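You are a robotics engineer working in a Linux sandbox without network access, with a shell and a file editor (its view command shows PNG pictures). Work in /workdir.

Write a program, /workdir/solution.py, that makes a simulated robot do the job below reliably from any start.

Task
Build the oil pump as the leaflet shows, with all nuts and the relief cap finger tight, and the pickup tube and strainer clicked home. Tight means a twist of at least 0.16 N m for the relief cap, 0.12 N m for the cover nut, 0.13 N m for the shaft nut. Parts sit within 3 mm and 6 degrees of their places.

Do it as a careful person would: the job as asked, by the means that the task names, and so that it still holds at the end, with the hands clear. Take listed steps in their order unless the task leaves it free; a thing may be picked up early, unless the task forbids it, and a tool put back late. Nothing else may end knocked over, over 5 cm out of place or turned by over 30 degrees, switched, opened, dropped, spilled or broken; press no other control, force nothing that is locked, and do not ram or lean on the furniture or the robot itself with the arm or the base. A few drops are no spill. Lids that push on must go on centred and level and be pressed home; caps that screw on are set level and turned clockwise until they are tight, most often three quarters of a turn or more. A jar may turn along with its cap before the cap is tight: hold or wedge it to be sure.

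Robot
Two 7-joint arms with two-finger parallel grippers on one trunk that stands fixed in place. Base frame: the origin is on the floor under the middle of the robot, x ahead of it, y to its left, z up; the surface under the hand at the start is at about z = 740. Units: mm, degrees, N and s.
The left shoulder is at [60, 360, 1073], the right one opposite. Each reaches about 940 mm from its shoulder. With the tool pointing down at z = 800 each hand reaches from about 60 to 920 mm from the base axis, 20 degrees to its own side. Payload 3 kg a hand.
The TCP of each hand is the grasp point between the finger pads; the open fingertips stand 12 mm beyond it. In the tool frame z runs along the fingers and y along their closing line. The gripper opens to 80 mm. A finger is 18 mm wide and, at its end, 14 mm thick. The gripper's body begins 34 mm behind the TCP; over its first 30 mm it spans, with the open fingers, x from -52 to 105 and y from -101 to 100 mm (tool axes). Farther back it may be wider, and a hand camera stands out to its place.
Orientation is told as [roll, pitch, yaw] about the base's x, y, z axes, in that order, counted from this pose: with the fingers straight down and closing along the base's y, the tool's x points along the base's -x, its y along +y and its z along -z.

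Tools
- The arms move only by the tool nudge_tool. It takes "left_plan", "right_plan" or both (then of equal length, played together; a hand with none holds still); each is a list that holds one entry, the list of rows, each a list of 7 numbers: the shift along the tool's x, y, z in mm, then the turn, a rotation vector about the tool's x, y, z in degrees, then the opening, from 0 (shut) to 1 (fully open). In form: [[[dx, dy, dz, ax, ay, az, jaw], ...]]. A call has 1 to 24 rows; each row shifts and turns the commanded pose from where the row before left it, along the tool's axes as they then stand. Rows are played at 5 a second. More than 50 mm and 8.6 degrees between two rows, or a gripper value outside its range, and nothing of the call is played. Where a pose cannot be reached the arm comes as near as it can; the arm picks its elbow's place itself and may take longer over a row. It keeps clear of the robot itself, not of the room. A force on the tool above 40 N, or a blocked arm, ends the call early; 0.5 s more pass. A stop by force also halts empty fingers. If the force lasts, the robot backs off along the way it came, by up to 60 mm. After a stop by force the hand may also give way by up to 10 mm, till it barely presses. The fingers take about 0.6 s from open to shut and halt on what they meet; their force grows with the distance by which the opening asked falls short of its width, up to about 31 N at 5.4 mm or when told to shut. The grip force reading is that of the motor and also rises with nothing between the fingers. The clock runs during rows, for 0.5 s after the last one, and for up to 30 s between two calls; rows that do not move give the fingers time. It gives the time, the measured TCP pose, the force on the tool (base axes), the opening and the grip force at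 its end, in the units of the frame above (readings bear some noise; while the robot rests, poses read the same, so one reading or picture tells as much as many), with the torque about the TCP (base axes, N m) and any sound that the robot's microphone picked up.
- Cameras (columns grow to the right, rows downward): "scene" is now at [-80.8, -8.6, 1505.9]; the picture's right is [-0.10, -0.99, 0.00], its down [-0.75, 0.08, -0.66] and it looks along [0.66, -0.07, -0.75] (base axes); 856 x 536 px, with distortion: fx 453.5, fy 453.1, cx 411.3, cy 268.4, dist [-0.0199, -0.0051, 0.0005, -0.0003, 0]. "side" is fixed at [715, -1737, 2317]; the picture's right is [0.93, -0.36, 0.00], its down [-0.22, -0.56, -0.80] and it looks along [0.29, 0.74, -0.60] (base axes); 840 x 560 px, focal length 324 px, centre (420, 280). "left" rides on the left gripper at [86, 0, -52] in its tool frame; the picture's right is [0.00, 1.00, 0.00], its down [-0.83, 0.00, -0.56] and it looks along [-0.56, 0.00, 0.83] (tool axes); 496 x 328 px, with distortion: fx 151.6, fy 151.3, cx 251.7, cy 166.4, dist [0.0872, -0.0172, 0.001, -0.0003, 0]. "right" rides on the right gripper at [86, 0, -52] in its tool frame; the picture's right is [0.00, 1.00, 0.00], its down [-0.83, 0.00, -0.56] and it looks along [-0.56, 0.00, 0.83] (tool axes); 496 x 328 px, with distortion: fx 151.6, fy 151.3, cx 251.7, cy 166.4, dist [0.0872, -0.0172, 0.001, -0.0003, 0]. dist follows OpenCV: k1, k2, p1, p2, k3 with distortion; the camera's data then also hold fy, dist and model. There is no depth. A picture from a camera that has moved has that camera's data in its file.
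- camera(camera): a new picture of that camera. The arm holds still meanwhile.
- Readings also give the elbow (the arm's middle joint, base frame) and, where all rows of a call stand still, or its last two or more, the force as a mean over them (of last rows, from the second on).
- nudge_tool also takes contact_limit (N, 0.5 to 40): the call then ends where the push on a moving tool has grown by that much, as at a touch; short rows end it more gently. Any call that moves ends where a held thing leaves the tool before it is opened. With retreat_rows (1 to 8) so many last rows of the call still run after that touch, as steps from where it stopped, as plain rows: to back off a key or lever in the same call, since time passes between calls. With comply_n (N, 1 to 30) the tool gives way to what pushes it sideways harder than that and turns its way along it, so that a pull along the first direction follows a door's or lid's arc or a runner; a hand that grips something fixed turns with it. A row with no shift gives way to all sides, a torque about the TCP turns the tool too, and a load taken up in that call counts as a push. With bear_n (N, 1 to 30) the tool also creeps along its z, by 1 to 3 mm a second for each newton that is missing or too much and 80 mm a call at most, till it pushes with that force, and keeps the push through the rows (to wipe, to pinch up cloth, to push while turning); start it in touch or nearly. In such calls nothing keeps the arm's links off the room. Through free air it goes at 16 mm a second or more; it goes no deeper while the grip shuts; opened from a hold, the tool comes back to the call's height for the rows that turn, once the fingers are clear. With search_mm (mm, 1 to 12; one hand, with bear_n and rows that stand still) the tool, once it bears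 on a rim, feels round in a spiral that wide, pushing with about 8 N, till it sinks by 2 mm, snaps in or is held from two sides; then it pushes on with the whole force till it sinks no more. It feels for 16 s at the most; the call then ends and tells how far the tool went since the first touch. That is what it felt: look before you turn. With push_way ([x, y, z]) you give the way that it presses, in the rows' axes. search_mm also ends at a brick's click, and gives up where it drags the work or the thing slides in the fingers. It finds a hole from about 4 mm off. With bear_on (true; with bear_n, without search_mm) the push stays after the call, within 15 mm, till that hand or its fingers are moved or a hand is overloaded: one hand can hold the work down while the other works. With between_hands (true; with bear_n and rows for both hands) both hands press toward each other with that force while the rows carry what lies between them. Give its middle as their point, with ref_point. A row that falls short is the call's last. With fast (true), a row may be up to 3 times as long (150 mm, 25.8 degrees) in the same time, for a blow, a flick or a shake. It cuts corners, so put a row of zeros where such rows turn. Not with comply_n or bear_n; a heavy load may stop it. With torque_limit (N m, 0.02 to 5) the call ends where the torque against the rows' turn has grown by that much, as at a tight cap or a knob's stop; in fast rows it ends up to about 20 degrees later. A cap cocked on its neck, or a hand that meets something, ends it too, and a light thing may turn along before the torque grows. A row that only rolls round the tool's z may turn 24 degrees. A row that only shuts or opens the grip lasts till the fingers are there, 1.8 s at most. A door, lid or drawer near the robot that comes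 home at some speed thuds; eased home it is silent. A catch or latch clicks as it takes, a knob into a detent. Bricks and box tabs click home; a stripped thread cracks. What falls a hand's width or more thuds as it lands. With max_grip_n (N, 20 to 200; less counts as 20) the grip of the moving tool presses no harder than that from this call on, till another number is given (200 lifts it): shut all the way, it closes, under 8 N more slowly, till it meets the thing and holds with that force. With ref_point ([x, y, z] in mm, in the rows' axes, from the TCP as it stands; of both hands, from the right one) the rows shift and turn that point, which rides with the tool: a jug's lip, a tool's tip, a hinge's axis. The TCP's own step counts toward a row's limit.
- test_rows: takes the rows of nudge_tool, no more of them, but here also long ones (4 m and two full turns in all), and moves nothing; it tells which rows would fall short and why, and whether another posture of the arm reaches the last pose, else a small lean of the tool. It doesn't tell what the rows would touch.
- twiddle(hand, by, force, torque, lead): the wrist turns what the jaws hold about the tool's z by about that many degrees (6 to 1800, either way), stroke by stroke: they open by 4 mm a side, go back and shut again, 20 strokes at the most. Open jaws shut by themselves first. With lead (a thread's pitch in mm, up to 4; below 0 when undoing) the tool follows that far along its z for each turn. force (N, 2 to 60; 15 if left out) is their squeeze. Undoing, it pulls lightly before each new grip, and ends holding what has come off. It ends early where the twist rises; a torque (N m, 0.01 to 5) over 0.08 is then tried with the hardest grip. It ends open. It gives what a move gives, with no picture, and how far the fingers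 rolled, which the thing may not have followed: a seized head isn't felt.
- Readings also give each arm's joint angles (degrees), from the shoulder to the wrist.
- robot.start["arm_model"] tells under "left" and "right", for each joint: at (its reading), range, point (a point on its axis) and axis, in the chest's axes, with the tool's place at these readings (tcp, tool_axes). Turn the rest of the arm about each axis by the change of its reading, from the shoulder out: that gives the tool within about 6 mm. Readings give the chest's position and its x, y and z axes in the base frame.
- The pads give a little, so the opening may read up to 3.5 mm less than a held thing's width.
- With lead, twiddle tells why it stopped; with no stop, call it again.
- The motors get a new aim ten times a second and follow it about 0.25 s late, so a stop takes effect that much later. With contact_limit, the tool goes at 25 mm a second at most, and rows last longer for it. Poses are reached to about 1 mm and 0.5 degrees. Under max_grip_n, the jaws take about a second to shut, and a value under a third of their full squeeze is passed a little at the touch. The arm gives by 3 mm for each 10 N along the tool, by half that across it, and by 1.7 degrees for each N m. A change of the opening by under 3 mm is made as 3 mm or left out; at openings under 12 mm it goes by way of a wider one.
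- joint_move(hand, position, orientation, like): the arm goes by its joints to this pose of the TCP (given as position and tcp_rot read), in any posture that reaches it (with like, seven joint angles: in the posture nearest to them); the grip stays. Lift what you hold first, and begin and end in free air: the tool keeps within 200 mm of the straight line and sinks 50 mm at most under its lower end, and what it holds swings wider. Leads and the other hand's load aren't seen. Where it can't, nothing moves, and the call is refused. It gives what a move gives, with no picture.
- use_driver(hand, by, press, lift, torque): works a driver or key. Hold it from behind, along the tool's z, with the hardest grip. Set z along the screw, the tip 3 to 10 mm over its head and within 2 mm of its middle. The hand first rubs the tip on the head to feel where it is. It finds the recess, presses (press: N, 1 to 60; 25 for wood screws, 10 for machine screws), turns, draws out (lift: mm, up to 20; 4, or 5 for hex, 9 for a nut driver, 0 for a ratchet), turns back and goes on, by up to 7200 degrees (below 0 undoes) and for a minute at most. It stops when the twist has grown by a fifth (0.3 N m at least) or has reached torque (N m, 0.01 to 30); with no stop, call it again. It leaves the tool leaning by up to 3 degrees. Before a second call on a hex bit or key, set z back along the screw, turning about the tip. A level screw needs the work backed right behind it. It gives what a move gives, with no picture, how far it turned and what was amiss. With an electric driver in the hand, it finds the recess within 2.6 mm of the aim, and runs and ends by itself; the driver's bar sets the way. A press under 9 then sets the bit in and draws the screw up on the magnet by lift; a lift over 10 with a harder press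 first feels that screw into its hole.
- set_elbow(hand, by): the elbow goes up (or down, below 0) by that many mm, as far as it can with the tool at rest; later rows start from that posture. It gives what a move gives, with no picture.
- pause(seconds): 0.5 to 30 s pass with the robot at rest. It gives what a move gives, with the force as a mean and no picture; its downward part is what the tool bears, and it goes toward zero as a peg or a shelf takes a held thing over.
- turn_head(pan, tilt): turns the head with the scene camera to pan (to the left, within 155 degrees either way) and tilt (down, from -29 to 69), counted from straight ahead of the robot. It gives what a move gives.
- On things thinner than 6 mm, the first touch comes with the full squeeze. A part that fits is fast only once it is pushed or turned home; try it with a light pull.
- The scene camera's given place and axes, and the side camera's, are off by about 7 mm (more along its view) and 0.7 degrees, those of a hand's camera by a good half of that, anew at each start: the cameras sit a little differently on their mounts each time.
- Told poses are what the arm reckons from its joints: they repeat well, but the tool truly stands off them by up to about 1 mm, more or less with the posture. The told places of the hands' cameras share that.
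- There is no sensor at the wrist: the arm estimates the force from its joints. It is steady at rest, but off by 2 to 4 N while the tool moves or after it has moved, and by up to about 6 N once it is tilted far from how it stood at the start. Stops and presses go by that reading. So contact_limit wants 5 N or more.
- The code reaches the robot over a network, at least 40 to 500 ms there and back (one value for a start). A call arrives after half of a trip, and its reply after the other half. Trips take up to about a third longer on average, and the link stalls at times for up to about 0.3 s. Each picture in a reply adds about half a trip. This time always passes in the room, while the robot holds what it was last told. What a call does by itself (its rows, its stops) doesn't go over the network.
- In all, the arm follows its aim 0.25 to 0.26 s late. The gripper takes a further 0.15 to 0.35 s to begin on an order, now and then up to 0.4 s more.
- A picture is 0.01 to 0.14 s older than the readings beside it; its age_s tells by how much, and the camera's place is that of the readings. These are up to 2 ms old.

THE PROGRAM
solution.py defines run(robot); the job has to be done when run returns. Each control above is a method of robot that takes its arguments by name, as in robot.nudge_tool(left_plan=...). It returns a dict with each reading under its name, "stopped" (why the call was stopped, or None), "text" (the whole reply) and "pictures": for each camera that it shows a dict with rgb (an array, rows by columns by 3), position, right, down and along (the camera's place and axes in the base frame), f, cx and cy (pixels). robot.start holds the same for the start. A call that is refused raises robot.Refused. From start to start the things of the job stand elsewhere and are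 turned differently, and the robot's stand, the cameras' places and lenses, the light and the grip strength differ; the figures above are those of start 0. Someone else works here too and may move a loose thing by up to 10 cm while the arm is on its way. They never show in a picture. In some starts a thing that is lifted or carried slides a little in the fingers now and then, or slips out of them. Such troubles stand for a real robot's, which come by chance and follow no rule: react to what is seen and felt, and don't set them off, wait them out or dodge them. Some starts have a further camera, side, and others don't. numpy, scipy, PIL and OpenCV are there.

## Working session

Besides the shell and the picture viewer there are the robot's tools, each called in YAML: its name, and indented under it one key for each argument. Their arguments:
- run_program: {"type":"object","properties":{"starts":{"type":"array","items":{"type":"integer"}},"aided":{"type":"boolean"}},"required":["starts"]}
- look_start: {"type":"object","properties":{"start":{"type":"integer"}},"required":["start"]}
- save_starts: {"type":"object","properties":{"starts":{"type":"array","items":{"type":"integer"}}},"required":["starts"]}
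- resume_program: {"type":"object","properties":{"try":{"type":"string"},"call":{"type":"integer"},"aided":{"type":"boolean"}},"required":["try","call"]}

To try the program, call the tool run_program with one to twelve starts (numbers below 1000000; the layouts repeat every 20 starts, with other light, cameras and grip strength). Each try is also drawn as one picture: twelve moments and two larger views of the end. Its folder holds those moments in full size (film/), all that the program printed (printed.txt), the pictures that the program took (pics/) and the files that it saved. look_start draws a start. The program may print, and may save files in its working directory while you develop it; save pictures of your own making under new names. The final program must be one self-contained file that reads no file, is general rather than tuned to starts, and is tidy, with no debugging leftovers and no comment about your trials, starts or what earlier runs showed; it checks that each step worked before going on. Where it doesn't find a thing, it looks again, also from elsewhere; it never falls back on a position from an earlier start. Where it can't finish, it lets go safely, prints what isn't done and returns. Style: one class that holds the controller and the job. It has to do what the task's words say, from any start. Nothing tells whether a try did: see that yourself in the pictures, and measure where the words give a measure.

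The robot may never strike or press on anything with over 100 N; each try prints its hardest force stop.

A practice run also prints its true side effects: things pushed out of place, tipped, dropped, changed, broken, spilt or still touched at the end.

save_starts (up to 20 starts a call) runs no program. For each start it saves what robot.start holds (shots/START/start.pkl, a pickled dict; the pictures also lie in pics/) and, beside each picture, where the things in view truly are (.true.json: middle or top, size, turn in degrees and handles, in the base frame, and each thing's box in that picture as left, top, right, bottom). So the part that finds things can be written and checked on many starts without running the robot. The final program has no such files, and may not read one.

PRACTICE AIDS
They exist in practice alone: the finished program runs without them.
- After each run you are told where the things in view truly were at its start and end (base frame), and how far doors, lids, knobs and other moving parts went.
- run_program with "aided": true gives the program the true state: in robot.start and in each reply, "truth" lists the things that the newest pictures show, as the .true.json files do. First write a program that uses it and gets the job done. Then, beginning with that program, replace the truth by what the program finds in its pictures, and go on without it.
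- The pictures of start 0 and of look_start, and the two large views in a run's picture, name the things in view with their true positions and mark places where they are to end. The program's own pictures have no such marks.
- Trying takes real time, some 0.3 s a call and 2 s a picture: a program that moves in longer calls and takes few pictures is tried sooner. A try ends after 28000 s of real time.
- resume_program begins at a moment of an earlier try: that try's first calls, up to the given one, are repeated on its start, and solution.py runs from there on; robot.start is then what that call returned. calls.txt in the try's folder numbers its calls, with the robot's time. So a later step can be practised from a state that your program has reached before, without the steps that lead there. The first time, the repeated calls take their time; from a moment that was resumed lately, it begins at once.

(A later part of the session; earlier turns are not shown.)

View /workdir/v/a.png

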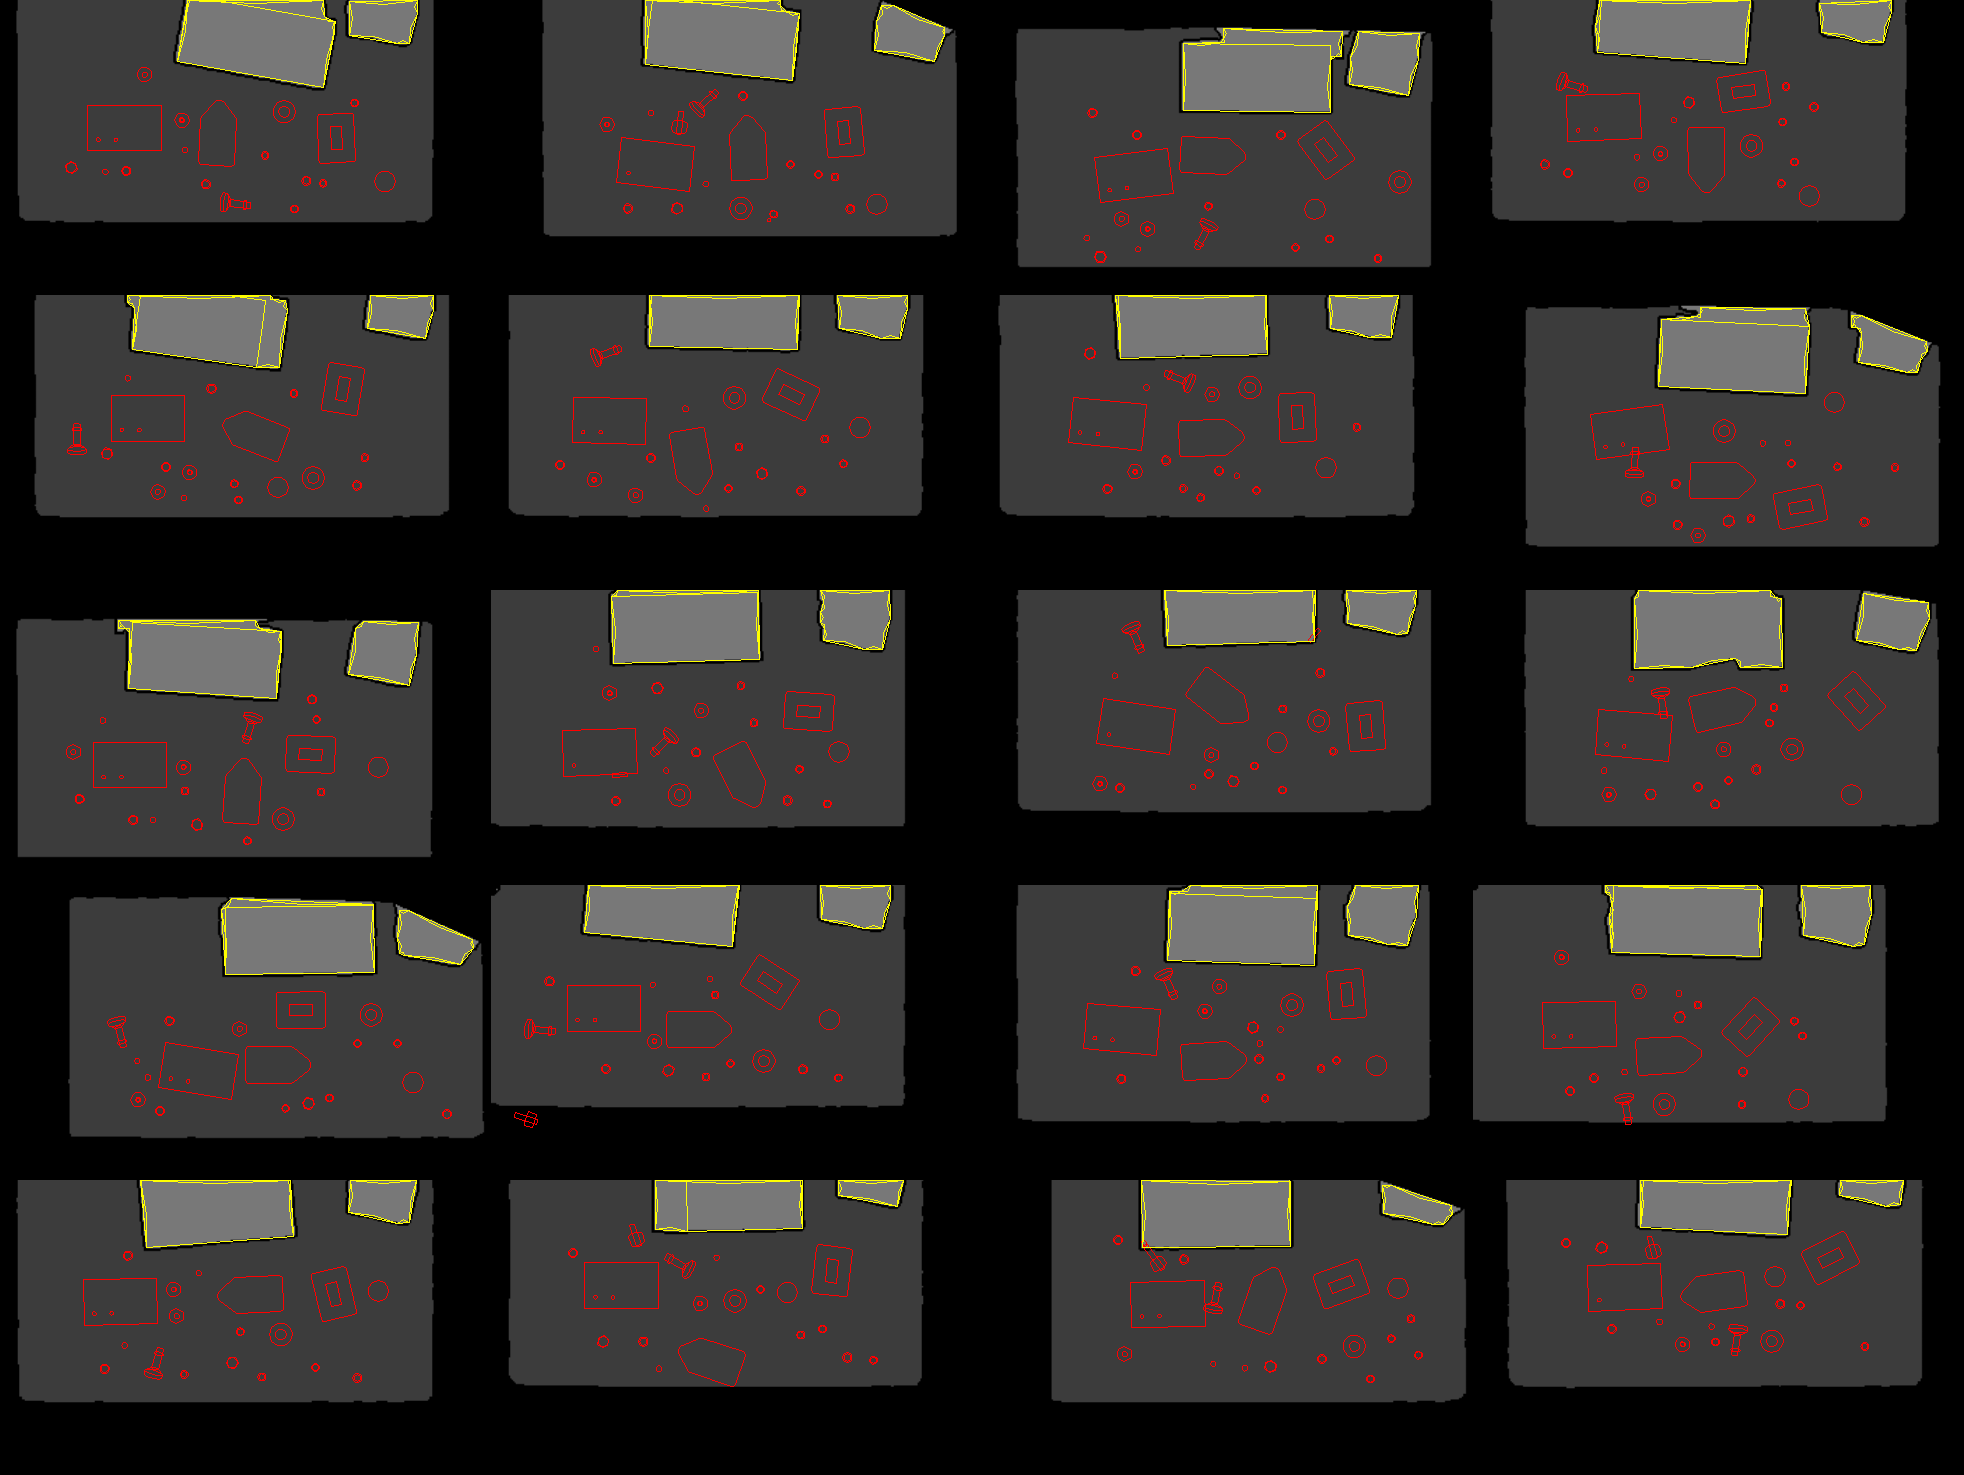

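```bash
cd /workdir; grep -h -o "stopped[^F]*" runs/0{05,12,16}_start0/calls.txt | sort | uniq -c | sort -rn | head; head -c 1200 runs/016_start0/calls.txt; grep -h "commanded" -r runs/0*/printed.txt | head -3 | cut -c1-600; grep -h -i "short\|reach" runs/01[4-8]*/printed.txt | head -8 | cut -c1-500; cat dev/e12.py | head -50
```

```text
1 2.2 s nudge_tool
2 4.0 s nudge_tool
3 5.8 s nudge_tool
4 7.2 s nudge_tool
5 10.0 s nudge_tool
6 11.2 s nudge_tool
7 12.4 s nudge_tool
8 13.6 s nudge_tool
9 14.9 s nudge_tool
10 16.1 s nudge_tool
11 18.9 s nudge_tool
12 20.1 s nudge_tool
13 21.3 s nudge_tool
14 22.7 s nudge_tool
15 24.1 s nudge_tool
16 25.1 s nudge_tool
17 25.9 s nudge_tool
18 26.7 s nudge_tool
19 26.7 s camera
20 27.6 s nudge_tool
21 28.8 s nudge_tool
22 28.9 s camera
23 30.1 s nudge_tool
24 32.1 s nudge_tool
25 33.1 s nudge_tool
26 33.9 s nudge_tool
27 34.0 s camera
28 34.1 s camera
29 38.5 s nudge_tool
30 38.5 s camera
31 39.8 s nudge_tool
32 39.9 s camera
33 40.9 s nudge_tool
34 41.0 s camera
35 42.1 s nudge_tool
36 44.2 s nudge_tool
37 45.4 s nudge_tool
38 46.2 s nudge_tool
39 47.0 s nudge_tool
40 47.8 s nudge_tool
41 48.6 s nudge_tool
42 48.7 s camera
43 49.5 s nudge_tool
44 50.9 s nudge_tool
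45 51.0 s camera
46 52.3 s nudge_tool
47 54.5 s nudge_tool
48 55.5 s nudge_tool
49 56.2 s nudge_tool
50 57.0 s nudge_tool
51 57.8 s nudge_tool
52 57.9 s camera
53 58.0 s camera
54 62.6 s nudge_tool
55 62.7 s camera
56 63.9 s nudge_tool
57 64.0 s camera
58 65.0 s nudge_tool
59 65.1 s camera
60 66.2 s nudge_tool
61 68.0 s#5 nudge STOP stopped in row 11 (left hand): the force on the tool changed by as much as was asked; the commanded pose now lies on the row's line, as far along as the tool got    face l [622.4, 21.1, 792.6] [0.1, -0.1, 0.2] F[0.7, 1.0, 1.7] M[-0.08, 0.09, 0.21] w0.0 g21.6 j7 36.8 t10.0 ["stopped in row 11 (left hand): the force on the tool changed by as much as was asked; the commanded pose now lies on the row's line, as far along as the tool got"]
#11 nudge STOP stopped in row 11 (left hand): the force on the tool changed by as much as was asked; the commanded pose now lies on the row's line, as far along as the tool got    table l [540.8, 140.2, 752.4] [0.0, 0.1, 0.1] F[1.1, 0.6, 1.9] M[-0.05, 0.11, 0.09] w0.0 g22.1 j7 30.6 t18.9 ["stopped in row 11 (left hand): the force on the tool changed by as much as was asked; the commanded pose now lies on the row's line, as far along as the tool got"]
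#29 nudge STOP stopped in row 19 (left hand): the force on the tool changed by as much as was asked; the commanded pose now lies on the row's line, as far along as the tool got    insert l [566.9, -15.9, 795.4] [-0.1, -0.1, -2.6] F[0.5, 0.6, 3.1] M[-0.07, 0.0, 0.17] w8.8 g30.8 j7 39.9 t38.5 ["stopped in row 19 (left hand): the force on the tool changed by as much as was asked; the commanded pose now lies on the row's line, as far along as the tool got"]
test every row is in reach
test every row is in reach
test every row is in reach
def tr(b,cam,names):
    o=b.call('camera',camera=cam); print('  T',[(t['name'][:9],t['centre'],t['foot_top_z'][0],t['yaw'],t['tilt']) for t in o['truth'] if any(n in t['name'] for n in names)])
def run(robot):
    b=Bot(robot); b.call('pause',seconds=.5); L=Arm(b,'left'); R=Arm(b,'right')
    N=['drive','shaft nut','body']
    R.grip(33); S=B(-17.5,0,850); R.z(870); R.to(S+[0,0,20],40); R.to(S+[0,0,20],Ryaw(100,-20))
    def nutpose(y): return S+Rz(y)@[-1,0,0]*0,Ryaw(y,-20)
    R.fine(*nutpose(100)); R.grip(0); tr(b,'right',N)
    yaw,tilt=-90,58
    Rh=Ryaw(yaw,-tilt); u=Rz(yaw)@[1,0,0]
    c=B(-17.5,0,822)-33*u
    p=c-Rh@[0,0,12]
    L.to([p[0]-150*u[0],p[1]-150*u[1],980],Rh,jaw=0)
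    L.to(p-Rh[:,2]*60); L.look('h0')
    L.to(p-Rh[:,2]*10,step=10,contact_limit=10,tag='near'); L.look('h1'); R.look('h2'); b.snap('scene','h3')
    L.to(p+Rh[:,2]*8,step=2,contact_limit=6,tag='touch'); tr(b,'right',N)
    L.raw([[0,0,0,0,0,0,0]]*3,bear_n=20,bear_on=True,tag='bear'); L.look('h4'); R.look('h5'); b.snap('scene','h6'); tr(b,'right',N)
    R.show('start'); print(L.rd('joint angles'),R.rd('joint angles'))
    for k in range(1,13):
        R.to(*nutpose(100-3*k),hold=2,tag='inc'); tr(b,'right',N)
    L.show('L')
    R.grip(31); L.to(L.p-Rh[:,2]*100); tr(b,'right',N)
    R.z(920)
```

```bash
cd /workdir && ls -la . src dev && wc -l src/*.py && cat src/10_geom.py src/20_pic.py
```

```text
.:
total 52
drwxr-xr-x  9 agent agent 4096 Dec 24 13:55 .
drwxr-xr-x 22 root  root  4096 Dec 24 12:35 ..
drwxr-xr-x  2 agent agent 4096 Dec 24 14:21 dev
drwxr-xr-x  2 agent agent 4096 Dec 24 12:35 pics
drwxr-xr-x 40 agent agent 4096 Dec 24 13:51 runs
drwxr-xr-x 22 agent agent 4096 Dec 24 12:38 shots
-rw-r--r--  1 agent agent 8454 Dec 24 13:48 solution.py
drwxr-xr-x  2 agent agent 4096 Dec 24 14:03 src
drwxr-xr-x  3 agent agent 4096 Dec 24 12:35 start0
drwxr-xr-x  2 agent agent 4096 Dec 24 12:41 v

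dev:
total 360
drwxr-xr-x 2 agent agent   4096 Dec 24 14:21 .
drwxr-xr-x 9 agent agent   4096 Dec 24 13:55 ..
-rw-r--r-- 1 agent agent   4155 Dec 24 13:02 arm.py
-rw-r--r-- 1 agent agent   2934 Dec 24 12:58 base.py
-rw-r--r-- 1 agent agent   1365 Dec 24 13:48 c1.py
-rw-r--r-- 1 agent agent   5726 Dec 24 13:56 cal.pkl
-rw-r--r-- 1 agent agent    276 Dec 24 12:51 cal0.pkl
-rw-r--r-- 1 agent agent    517 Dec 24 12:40 e1.py
-rw-r--r-- 1 agent agent    887 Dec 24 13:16 e10.py
-rw-r--r-- 1 agent agent   1342 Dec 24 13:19 e11.py
-rw-r--r-- 1 agent agent   1293 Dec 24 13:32 e12.py
-rw-r--r-- 1 agent agent   1187 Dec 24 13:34 e13.py
-rw-r--r-- 1 agent agent    816 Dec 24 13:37 e14.py
-rw-r--r-- 1 agent agent   1333 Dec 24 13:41 e15.py
-rw-r--r-- 1 agent agent   1323 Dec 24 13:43 e16.py
-rw-r--r-- 1 agent agent   1758 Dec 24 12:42 e2.py
-rw-r--r-- 1 agent agent   1835 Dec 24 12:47 e3.py
-rw-r--r-- 1 agent agent   1422 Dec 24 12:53 e4.py
-rw-r--r-- 1 agent agent   1386 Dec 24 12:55 e5.py
-rw-r--r-- 1 agent agent   1659 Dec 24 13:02 e6.py
-rw-r--r-- 1 agent agent   1199 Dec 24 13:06 e7.py
-rw-r--r-- 1 agent agent   1060 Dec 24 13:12 e8.py
-rw-r--r-- 1 agent agent    827 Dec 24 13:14 e9.py
-rw-r--r-- 1 agent agent   3554 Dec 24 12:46 fit.py
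-rw-r--r-- 1 agent agent 176749 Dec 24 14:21 found.pkl
-rw-r--r-- 1 agent agent   1344 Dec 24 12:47 g1.pkl
-rw-r--r-- 1 agent agent   2331 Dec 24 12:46 g1.py
-rw-r--r-- 1 agent agent   1624 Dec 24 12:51 g2.py
-rw-r--r-- 1 agent agent   2095 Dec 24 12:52 g3.py
-rw-r--r-- 1 agent agent   1248 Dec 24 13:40 g4.py
-rw-r--r-- 1 agent agent   3180 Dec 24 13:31 kin.py
-rw-r--r-- 1 agent agent   1442 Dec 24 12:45 mont.py
-rw-r--r-- 1 agent agent    848 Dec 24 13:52 p1.py
-rw-r--r-- 1 agent agent    472 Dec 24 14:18 p10.py
-rw-r--r-- 1 agent agent    587 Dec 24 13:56 p2.py
-rw-r--r-- 1 agent agent    168 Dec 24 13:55 p3.py
-rw-r--r-- 1 agent agent    588 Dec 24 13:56 p4.py
-rw-r--r-- 1 agent agent   1418 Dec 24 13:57 p5.py
-rw-r--r-- 1 agent agent   1282 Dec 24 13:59 p6.py
-rw-r--r-- 1 agent agent    443 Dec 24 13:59 p7.py
-rw-r--r-- 1 agent agent    513 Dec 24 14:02 p8.py
-rw-r--r-- 1 agent agent   1371 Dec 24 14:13 p9.py
-rw-r--r-- 1 agent agent   2423 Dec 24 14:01 t.py
-rw-r--r-- 1 agent agent    150 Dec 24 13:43 t1.py
-rw-r--r-- 1 agent agent   1252 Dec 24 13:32 t2.py

src:
total 48
drwxr-xr-x 2 agent agent  4096 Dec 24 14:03 .
drwxr-xr-x 9 agent agent  4096 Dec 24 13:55 ..
-rw-r--r-- 1 agent agent  1860 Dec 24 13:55 10_geom.py
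-rw-r--r-- 1 agent agent  8456 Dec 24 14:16 20_pic.py
-rw-r--r-- 1 agent agent  2395 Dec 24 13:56 30_body.py
-rw-r--r-- 1 agent agent 15266 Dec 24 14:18 40_parts.py
-rw-r--r-- 1 agent agent  1209 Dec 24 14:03 50_room.py
   66 src/10_geom.py
  172 src/20_pic.py
   55 src/30_body.py
  284 src/40_parts.py
   25 src/50_room.py
  602 total
"""Builds the oil pump of the leaflet from the parts that lie on the bench.

Lengths are in mm, angles in degrees, forces in N; places are in the robot's base frame
unless a name or comment says otherwise.
"""
import itertools
from types import SimpleNamespace as Record

import cv2
import numpy as np
from scipy import ndimage
from scipy.spatial.transform import Rotation

TABLE = 740.0
UP = np.array([0.0, 0.0, 1.0])
HANDS = ("left", "right")


# --------------------------------------------------------------------------- geometry

def turned(vector):
    """The rotation matrix of a rotation vector."""
    return cv2.Rodrigues(np.radians(np.asarray(vector, float)))[0]


def turn_between(a, b):
    """The rotation vector, in the axes of a, that turns orientation a into b."""
    return Rotation.from_matrix(a.T @ b).as_rotvec(degrees=True)


def about_z(angle):
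    return turned([0, 0, angle])


def tool_axes(yaw, pitch=0.0, roll=0.0):
    """The tool's axes as columns. A pitch below 0 swings the fingers away from the camera."""
    return about_z(yaw) @ turned([0, pitch, 0]) @ turned([roll, 0, 0]) @ np.diag([-1.0, 1.0, -1.0])


def heading(angle):
    """Level unit vectors at these angles."""
    a = np.radians(angle)
    return np.stack([np.cos(a), np.sin(a), np.zeros_like(a)], -1)


def bearing(vector):
    return float(np.degrees(np.arctan2(vector[1], vector[0])))


def wrap(angle, period=360.0):
    return (angle + period / 2) % period - period / 2


def apart(a, b):
    """The level distance of two places."""
    return float(np.hypot(a[0] - b[0], a[1] - b[1]))


def at_height(place, z):
    return np.array([place[0], place[1], z], float)


def placed(pose, points):
    """Points given in the frame (x, y, yaw) of a thing, in the base frame."""
    return np.asarray(points, float) @ about_z(pose[2]).T + [pose[0], pose[1], 0.0]


# --------------------------------------------------------------------------- pictures

def make_view(picture, tool=None):
    """A picture with its camera and its colour maps; tool gives the axes of a hand that bears it."""
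    rgb = picture["rgb"].astype(np.float32)
    view = Record(rgb=rgb, tool=tool,
                  told_place=np.array(picture["position"], float),
                  told_axes=np.array([picture["right"], picture["down"], picture["along"]], float),
                  focal=np.array([picture["f"], picture.get("fy", picture["f"])]),
                  centre=np.array([picture["cx"], picture["cy"]]),
                  dist=np.array(picture.get("dist", np.zeros(5)), float),
                  clear=np.ones(rgb.shape[:2], np.float32))
    view.place, view.axes = view.told_place, view.told_axes
    return view


def remount(view, error):
    """Corrects a hand camera for its mounting error (shift and turn in the tool's axes)."""
    view.place = view.told_place + view.tool @ error[:3]
    view.axes = view.told_axes @ turned(view.tool @ error[3:]).T


def project(view, points):
    """The pixels of points; points behind or far beside the camera land outside the picture."""
    local = (np.asarray(points, float) - view.place) @ view.axes.T
    depth = np.maximum(local[..., 2], 1e-3)
    x, y = local[..., 0] / depth, local[..., 1] / depth
    r2 = np.minimum(x * x + y * y, 4.0)
    k1, k2, p1, p2, k3 = view.dist
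    gain = 1 + r2 * (k1 + r2 * (k2 + r2 * k3))
    bent = np.stack([x * gain + 2 * p1 * x * y + p2 * (r2 + 2 * x * x),
                     y * gain + p1 * (r2 + 2 * y * y) + 2 * p2 * x * y], -1)
    return np.clip(bent * view.focal + view.centre, -3000, 3000)


def sample(image, pixels, outside=0.0):
    """The image's values at pixels of any shape."""
    flat = pixels.reshape(-1, 2).astype(np.float32)
    grid = np.resize(flat, (len(flat) // 1024 + 1, 1024, 2))
    values = cv2.remap(image, grid, None, cv2.INTER_LINEAR, borderValue=(outside,) * 4)
    return values.reshape(-1, *image.shape[2:])[:len(flat)].reshape(pixels.shape[:-1] + image.shape[2:])


def level_grid(centre, half_x, half_y, step, z):
    """Points on a level grid, indexed by x, then y."""
    xs, ys = np.arange(-half_x, half_x + step / 2, step), np.arange(-half_y, half_y + step / 2, step)
    return np.stack(np.broadcast_arrays(centre[0] + xs[:, None], centre[1] + ys[None], z), -1)


def ramp(value, zero, one):
    return np.clip((value - zero) / (one - zero), 0, 1).astype(np.float32)


def add_colour_maps(view):
    """Adds the maps that tell the materials apart; all are relative to the bench's own colour."""
    logs = np.log(cv2.GaussianBlur(view.rgb, (0, 0), 0.7) + 6)
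    red, green, blue = logs[..., 0], logs[..., 1], logs[..., 2]
    greenness, warmth, light = green - (red + blue) / 2, red - blue, logs.mean(-1)
    bench = (greenness > 0.09) & (np.abs(warmth + 0.1) < 0.25)
    if bench.mean() < 0.02:
        bench = greenness >= np.quantile(greenness, 0.9)
    view.bench_colour = np.median(view.rgb[bench], 0)
    view.green = greenness / np.median(greenness[bench])
    view.warm = warmth - np.median(warmth[bench]) - 0.12
    view.light = light - np.median(light[bench])
    view.orange = red - green - np.median((red - green)[bench]) - 0.21
    view.maps = {"grey": ramp(view.green, 0.8, 0.3) * ramp(np.abs(view.warm), 0.4, 0.2),
                 "warm": ramp(view.warm, 0.15, 0.5),
                 "blue": ramp(view.warm, -0.3, -0.65)}
    view.thing = np.maximum(ramp(view.green, 0.8, 0.3), view.maps["warm"])
    return view


def find_pattern(image, grid, pattern, half, yaws, noise):
    """The pose (x, y, yaw) at which a pattern best correlates with an image over a level grid."""
    step = grid[1, 0, 0] - grid[0, 0, 0]
    radius = step * np.ceil(np.hypot(*half) / step)
    offsets = level_grid((0, 0), radius, radius, step, 0.0)
    image, best = image.astype(np.float32), (None, -1.0)
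    for yaw in yaws:
        own = offsets @ about_z(yaw)
        window = ((np.abs(own[..., 0]) <= half[0]) & (np.abs(own[..., 1]) <= half[1])).astype(np.float32)
        window /= window.sum()
        values = pattern(own)
        values = values - (values * window).sum()
        kernel = values * window / np.sqrt((values ** 2 * window).sum())
        variance = cv2.filter2D(image ** 2, -1, window) - cv2.filter2D(image, -1, window) ** 2
        match = cv2.filter2D(image, -1, kernel.astype(np.float32)) / np.sqrt(np.maximum(variance, 0) + noise ** 2)
        if match.max() > best[1]:
            best = np.array([*grid.reshape(-1, 3)[match.argmax(), :2], yaw]), float(match.max())
    return best


def circle(x, y, z, radius, count=24):
    """An outline: rows of place, outward direction and tangent."""
    out = heading(np.arange(count) * 360.0 / count)
    return np.stack([[x, y, z] + radius * out, out, np.cross(UP, out)], 1)


def rectangle(half_x, half_y, z, corner, step=6.0):
    """The straight parts of a rounded rectangle's outline."""
    rows = []
    for angle, (reach, half) in zip((0, 90, 180, 270), ((half_x, half_y), (half_y, half_x)) * 2):
        out, along = heading(angle), heading(angle + 90)
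        rows += [(reach * out + s * along + z * UP, out, along)
                 for s in np.linspace(corner - half, half - corner, int(2 * (half - corner) / step) + 1)]
    return np.array(rows)


def hole(*arguments):
    """A circle whose inside is the empty side."""
    return circle(*arguments) * [[1], [-1], [1]]


def outline_at(pose, outline):
    moved = outline @ about_z(pose[2]).T
    moved[:, 0, :2] += pose[:2]
    return moved


def find_edges(view, image, outline, reach):
    """Where, across each point of an outline, the image falls most steeply outward.

    Returns the edge's pixels, its normals in the picture and how far the image falls per pixel.
    """
    pixels = project(view, outline[:, 0])
    along = project(view, outline[:, 0] + 0.1 * outline[:, 2]) - pixels
    normals = along[:, ::-1] * [1, -1] / (np.linalg.norm(along, axis=1, keepdims=True) + 1e-9)
    outward = project(view, outline[:, 0] + 0.1 * outline[:, 1]) - pixels
    normals *= np.sign((normals * outward).sum(1, keepdims=True))
    steps = np.arange(-reach - 2, reach + 2.01, 0.25)
    across = pixels[:, None] + steps[:, None] * normals[:, None]
    profile = sample(image, across)
    fall, steps = (profile[:, :-6] - profile[:, 6:]) / 1.5, steps[3:-3]
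    best = np.argmax(fall * np.exp(-0.5 * (steps / reach) ** 2), 1)
    peak = np.take_along_axis(fall, best[:, None], 1)
    near = np.abs(steps - steps[best, None]) < 1.6
    weights = np.maximum(fall - 0.6 * peak, 0) * near + 1e-9 * near
    offset = (weights * steps).sum(1) / weights.sum(1)
    seen = sample(view.clear, across[:, ::4]).min(1) > 0.99
    return pixels + offset[:, None] * normals, normals, np.where(seen, peak[:, 0], np.nan)


def fit_outlines(views, images, outlines, start, spread, reaches, contrast):
    """Finds the parameters for which outlines(parameters), one for each view, lie on the images' edges.

    spread is how far each parameter is expected to be off. Returns the parameters and the share
    of the visible outline that found its edge.
    """
    start, spread = np.array(start, float), np.array(spread, float)
    found = start.copy()

    def misses(parameters):
        return np.concatenate([((project(view, outline[:, 0]) - pixels) * normals).sum(1) for
                               view, outline, (pixels, normals, _) in zip(views, outlines(parameters), edges)])

    for reach in reaches:
        edges = [find_edges(*row, reach) for row in zip(views, images, outlines(found))]
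        fall = np.concatenate([edge[2] for edge in edges])
        trust = ramp(np.nan_to_num(fall), 0.3 * contrast, contrast)
        miss = misses(found)
        slope = np.stack([(misses(found + 0.01 * step) - miss) / 0.01 for step in np.diag(spread)], 1)
        change = np.zeros(len(found))
        for width in (reach, reach / 2, reach / 4, reach / 4):
            weight = trust / (1 + ((miss + slope @ change) / width) ** 2) / 0.5 ** 2
            change = -np.linalg.solve(slope.T * weight @ slope + np.eye(len(found)),
                                      slope.T * weight @ miss + (found - start) / spread)
        found += change * spread
    on_edge = (np.abs(misses(found)) < 1.0) & (trust > 0.3)
    return found, on_edge.sum() / max(np.isfinite(fall).sum(), 0.3 * len(fall))
```

```bash
cd /workdir && cat src/30_body.py src/50_room.py
```

```text
# --------------------------------------------------------------------------- the pump's body
# Its frame has the origin in the middle of the gasket and x toward the relief valve.

FACE = 780.3
DOWEL_HOLES = ((-54.0, 0.0), (54.0, -9.0))
STUDS = ((57.0, 39.0), (-57.0, -39.0), (-57.0, 39.0), (57.0, -39.0))
LONG_SHAFT, SHORT_SHAFT = (-17.5, 0.0), (17.5, 0.0)
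RELIEF, PORT = (98.0, 0.0), (15.0, 33.0)
CAVITY = ((*LONG_SHAFT, 21.8), (*SHORT_SHAFT, 21.8), (6.0, 24.2, 10.0), (0.0, -21.4, 8.0))


def in_cavity(points, margin=0.0):
    return np.any([np.hypot(points[..., 0] - x, points[..., 1] - y) < r + margin for x, y, r in CAVITY], 0)


def gasket_outline():
    cavity = np.concatenate([hole(x, y, FACE, r, int(2 * r)) for x, y, r in CAVITY])
    rim = [row for row in cavity if sum(apart(row[0], c) < c[2] + 2.5 for c in CAVITY) == 1]
    return np.concatenate([rectangle(69.6, 51.4, FACE, 10), rim] + [hole(*h, FACE, 5.3, 10) for h in DOWEL_HOLES])


GASKET = gasket_outline()


def gasket_image(view):
    return (view.rgb[..., 1] - 0.7 * view.rgb[..., 0]) / view.bench_colour[1]


def gasket_pattern(points):
    inside = (np.abs(points[..., 0]) < 69.6) & (np.abs(points[..., 1]) < 51.4)
    holes = np.any([np.hypot(points[..., 0] - x, points[..., 1] - y) < 5.3 for x, y in DOWEL_HOLES + STUDS], 0)
    return np.where(inside, np.where(in_cavity(points) | holes, -0.3, 1.0), 0.0)


def find_gasket(view, centre, half):
    """The rough pose of the body, but for half a turn, and how well it matches the picture."""
    grid = level_grid(centre, *half, 3.0, FACE)
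    image = np.minimum(sample(gasket_image(view), project(view, grid), 0.5), 1.6)
    return find_pattern(image, grid, gasket_pattern, (81, 63), range(0, 180, 4), 0.05)


def calibrate(views, body):
    """The mounting error of a hand's camera and the body's pose, from several views of the gasket."""
    def outlines(parameters):
        for view in views:
            remount(view, parameters[3:])
        return [outline_at(parameters[:3], GASKET)] * len(views)

    images = [gasket_image(view) for view in views]
    fits = [fit_outlines(views, images, outlines, [*np.add(body, (0, 0, half)), 0, 0, 0, 0, 0, 0],
                         [10, 10, 3, 4, 4, 4, 0.5, 0.5, 0.5], (12, 9, 6, 4, 3, 2, 2), 0.08) for half in (0, 180)]
    found, share = max(fits, key=lambda fit: fit[1])
    return found[3:], found[:3], share


# --------------------------------------------------------------------------- room for the gripper

def finger_pieces(opening):
    """The two fingers in the tool's frame."""
    y = opening / 2
    tip = block((-9, y, -8), (9, y + 14, 12))
    shank = np.vstack([block((-9, y + 4, -6), (9, y + 17, -6)), block((-11, y + 16, -35), (11, y + 33, -35))])
    return [piece * [1, side, 1] for piece in (tip, shank) for side in (1, -1)]


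HAND_PIECES = [block((-21, -101, -64), (21, 101, -34.5)), block((-33, -101, -110), (33, 101, -50)),
               block((-53, -17, -110), (-21, 17, -44)), block((21, -22, -85), (106, 22, -44)),
               drum(-270, -110, 58, corners=10)]


def hide_gripper(view, opening):
    """Marks what the gripper covers in its own camera's picture."""
    covered = np.zeros(view.clear.shape, np.uint8)
    for piece in finger_pieces(opening) + [block((-21, y, -36), (21, y + 50, -34.5)) for y in range(-100, 100, 50)]:
        corners = project(view, piece @ view.tool.T + view.tcp)
        cv2.fillConvexPoly(covered, cv2.convexHull(corners.astype(np.int32)), 1)
    view.clear = 1 - cv2.dilate(covered, np.ones((7, 7), np.uint8)).astype(np.float32)
    view.clear[-22:] = 0
```

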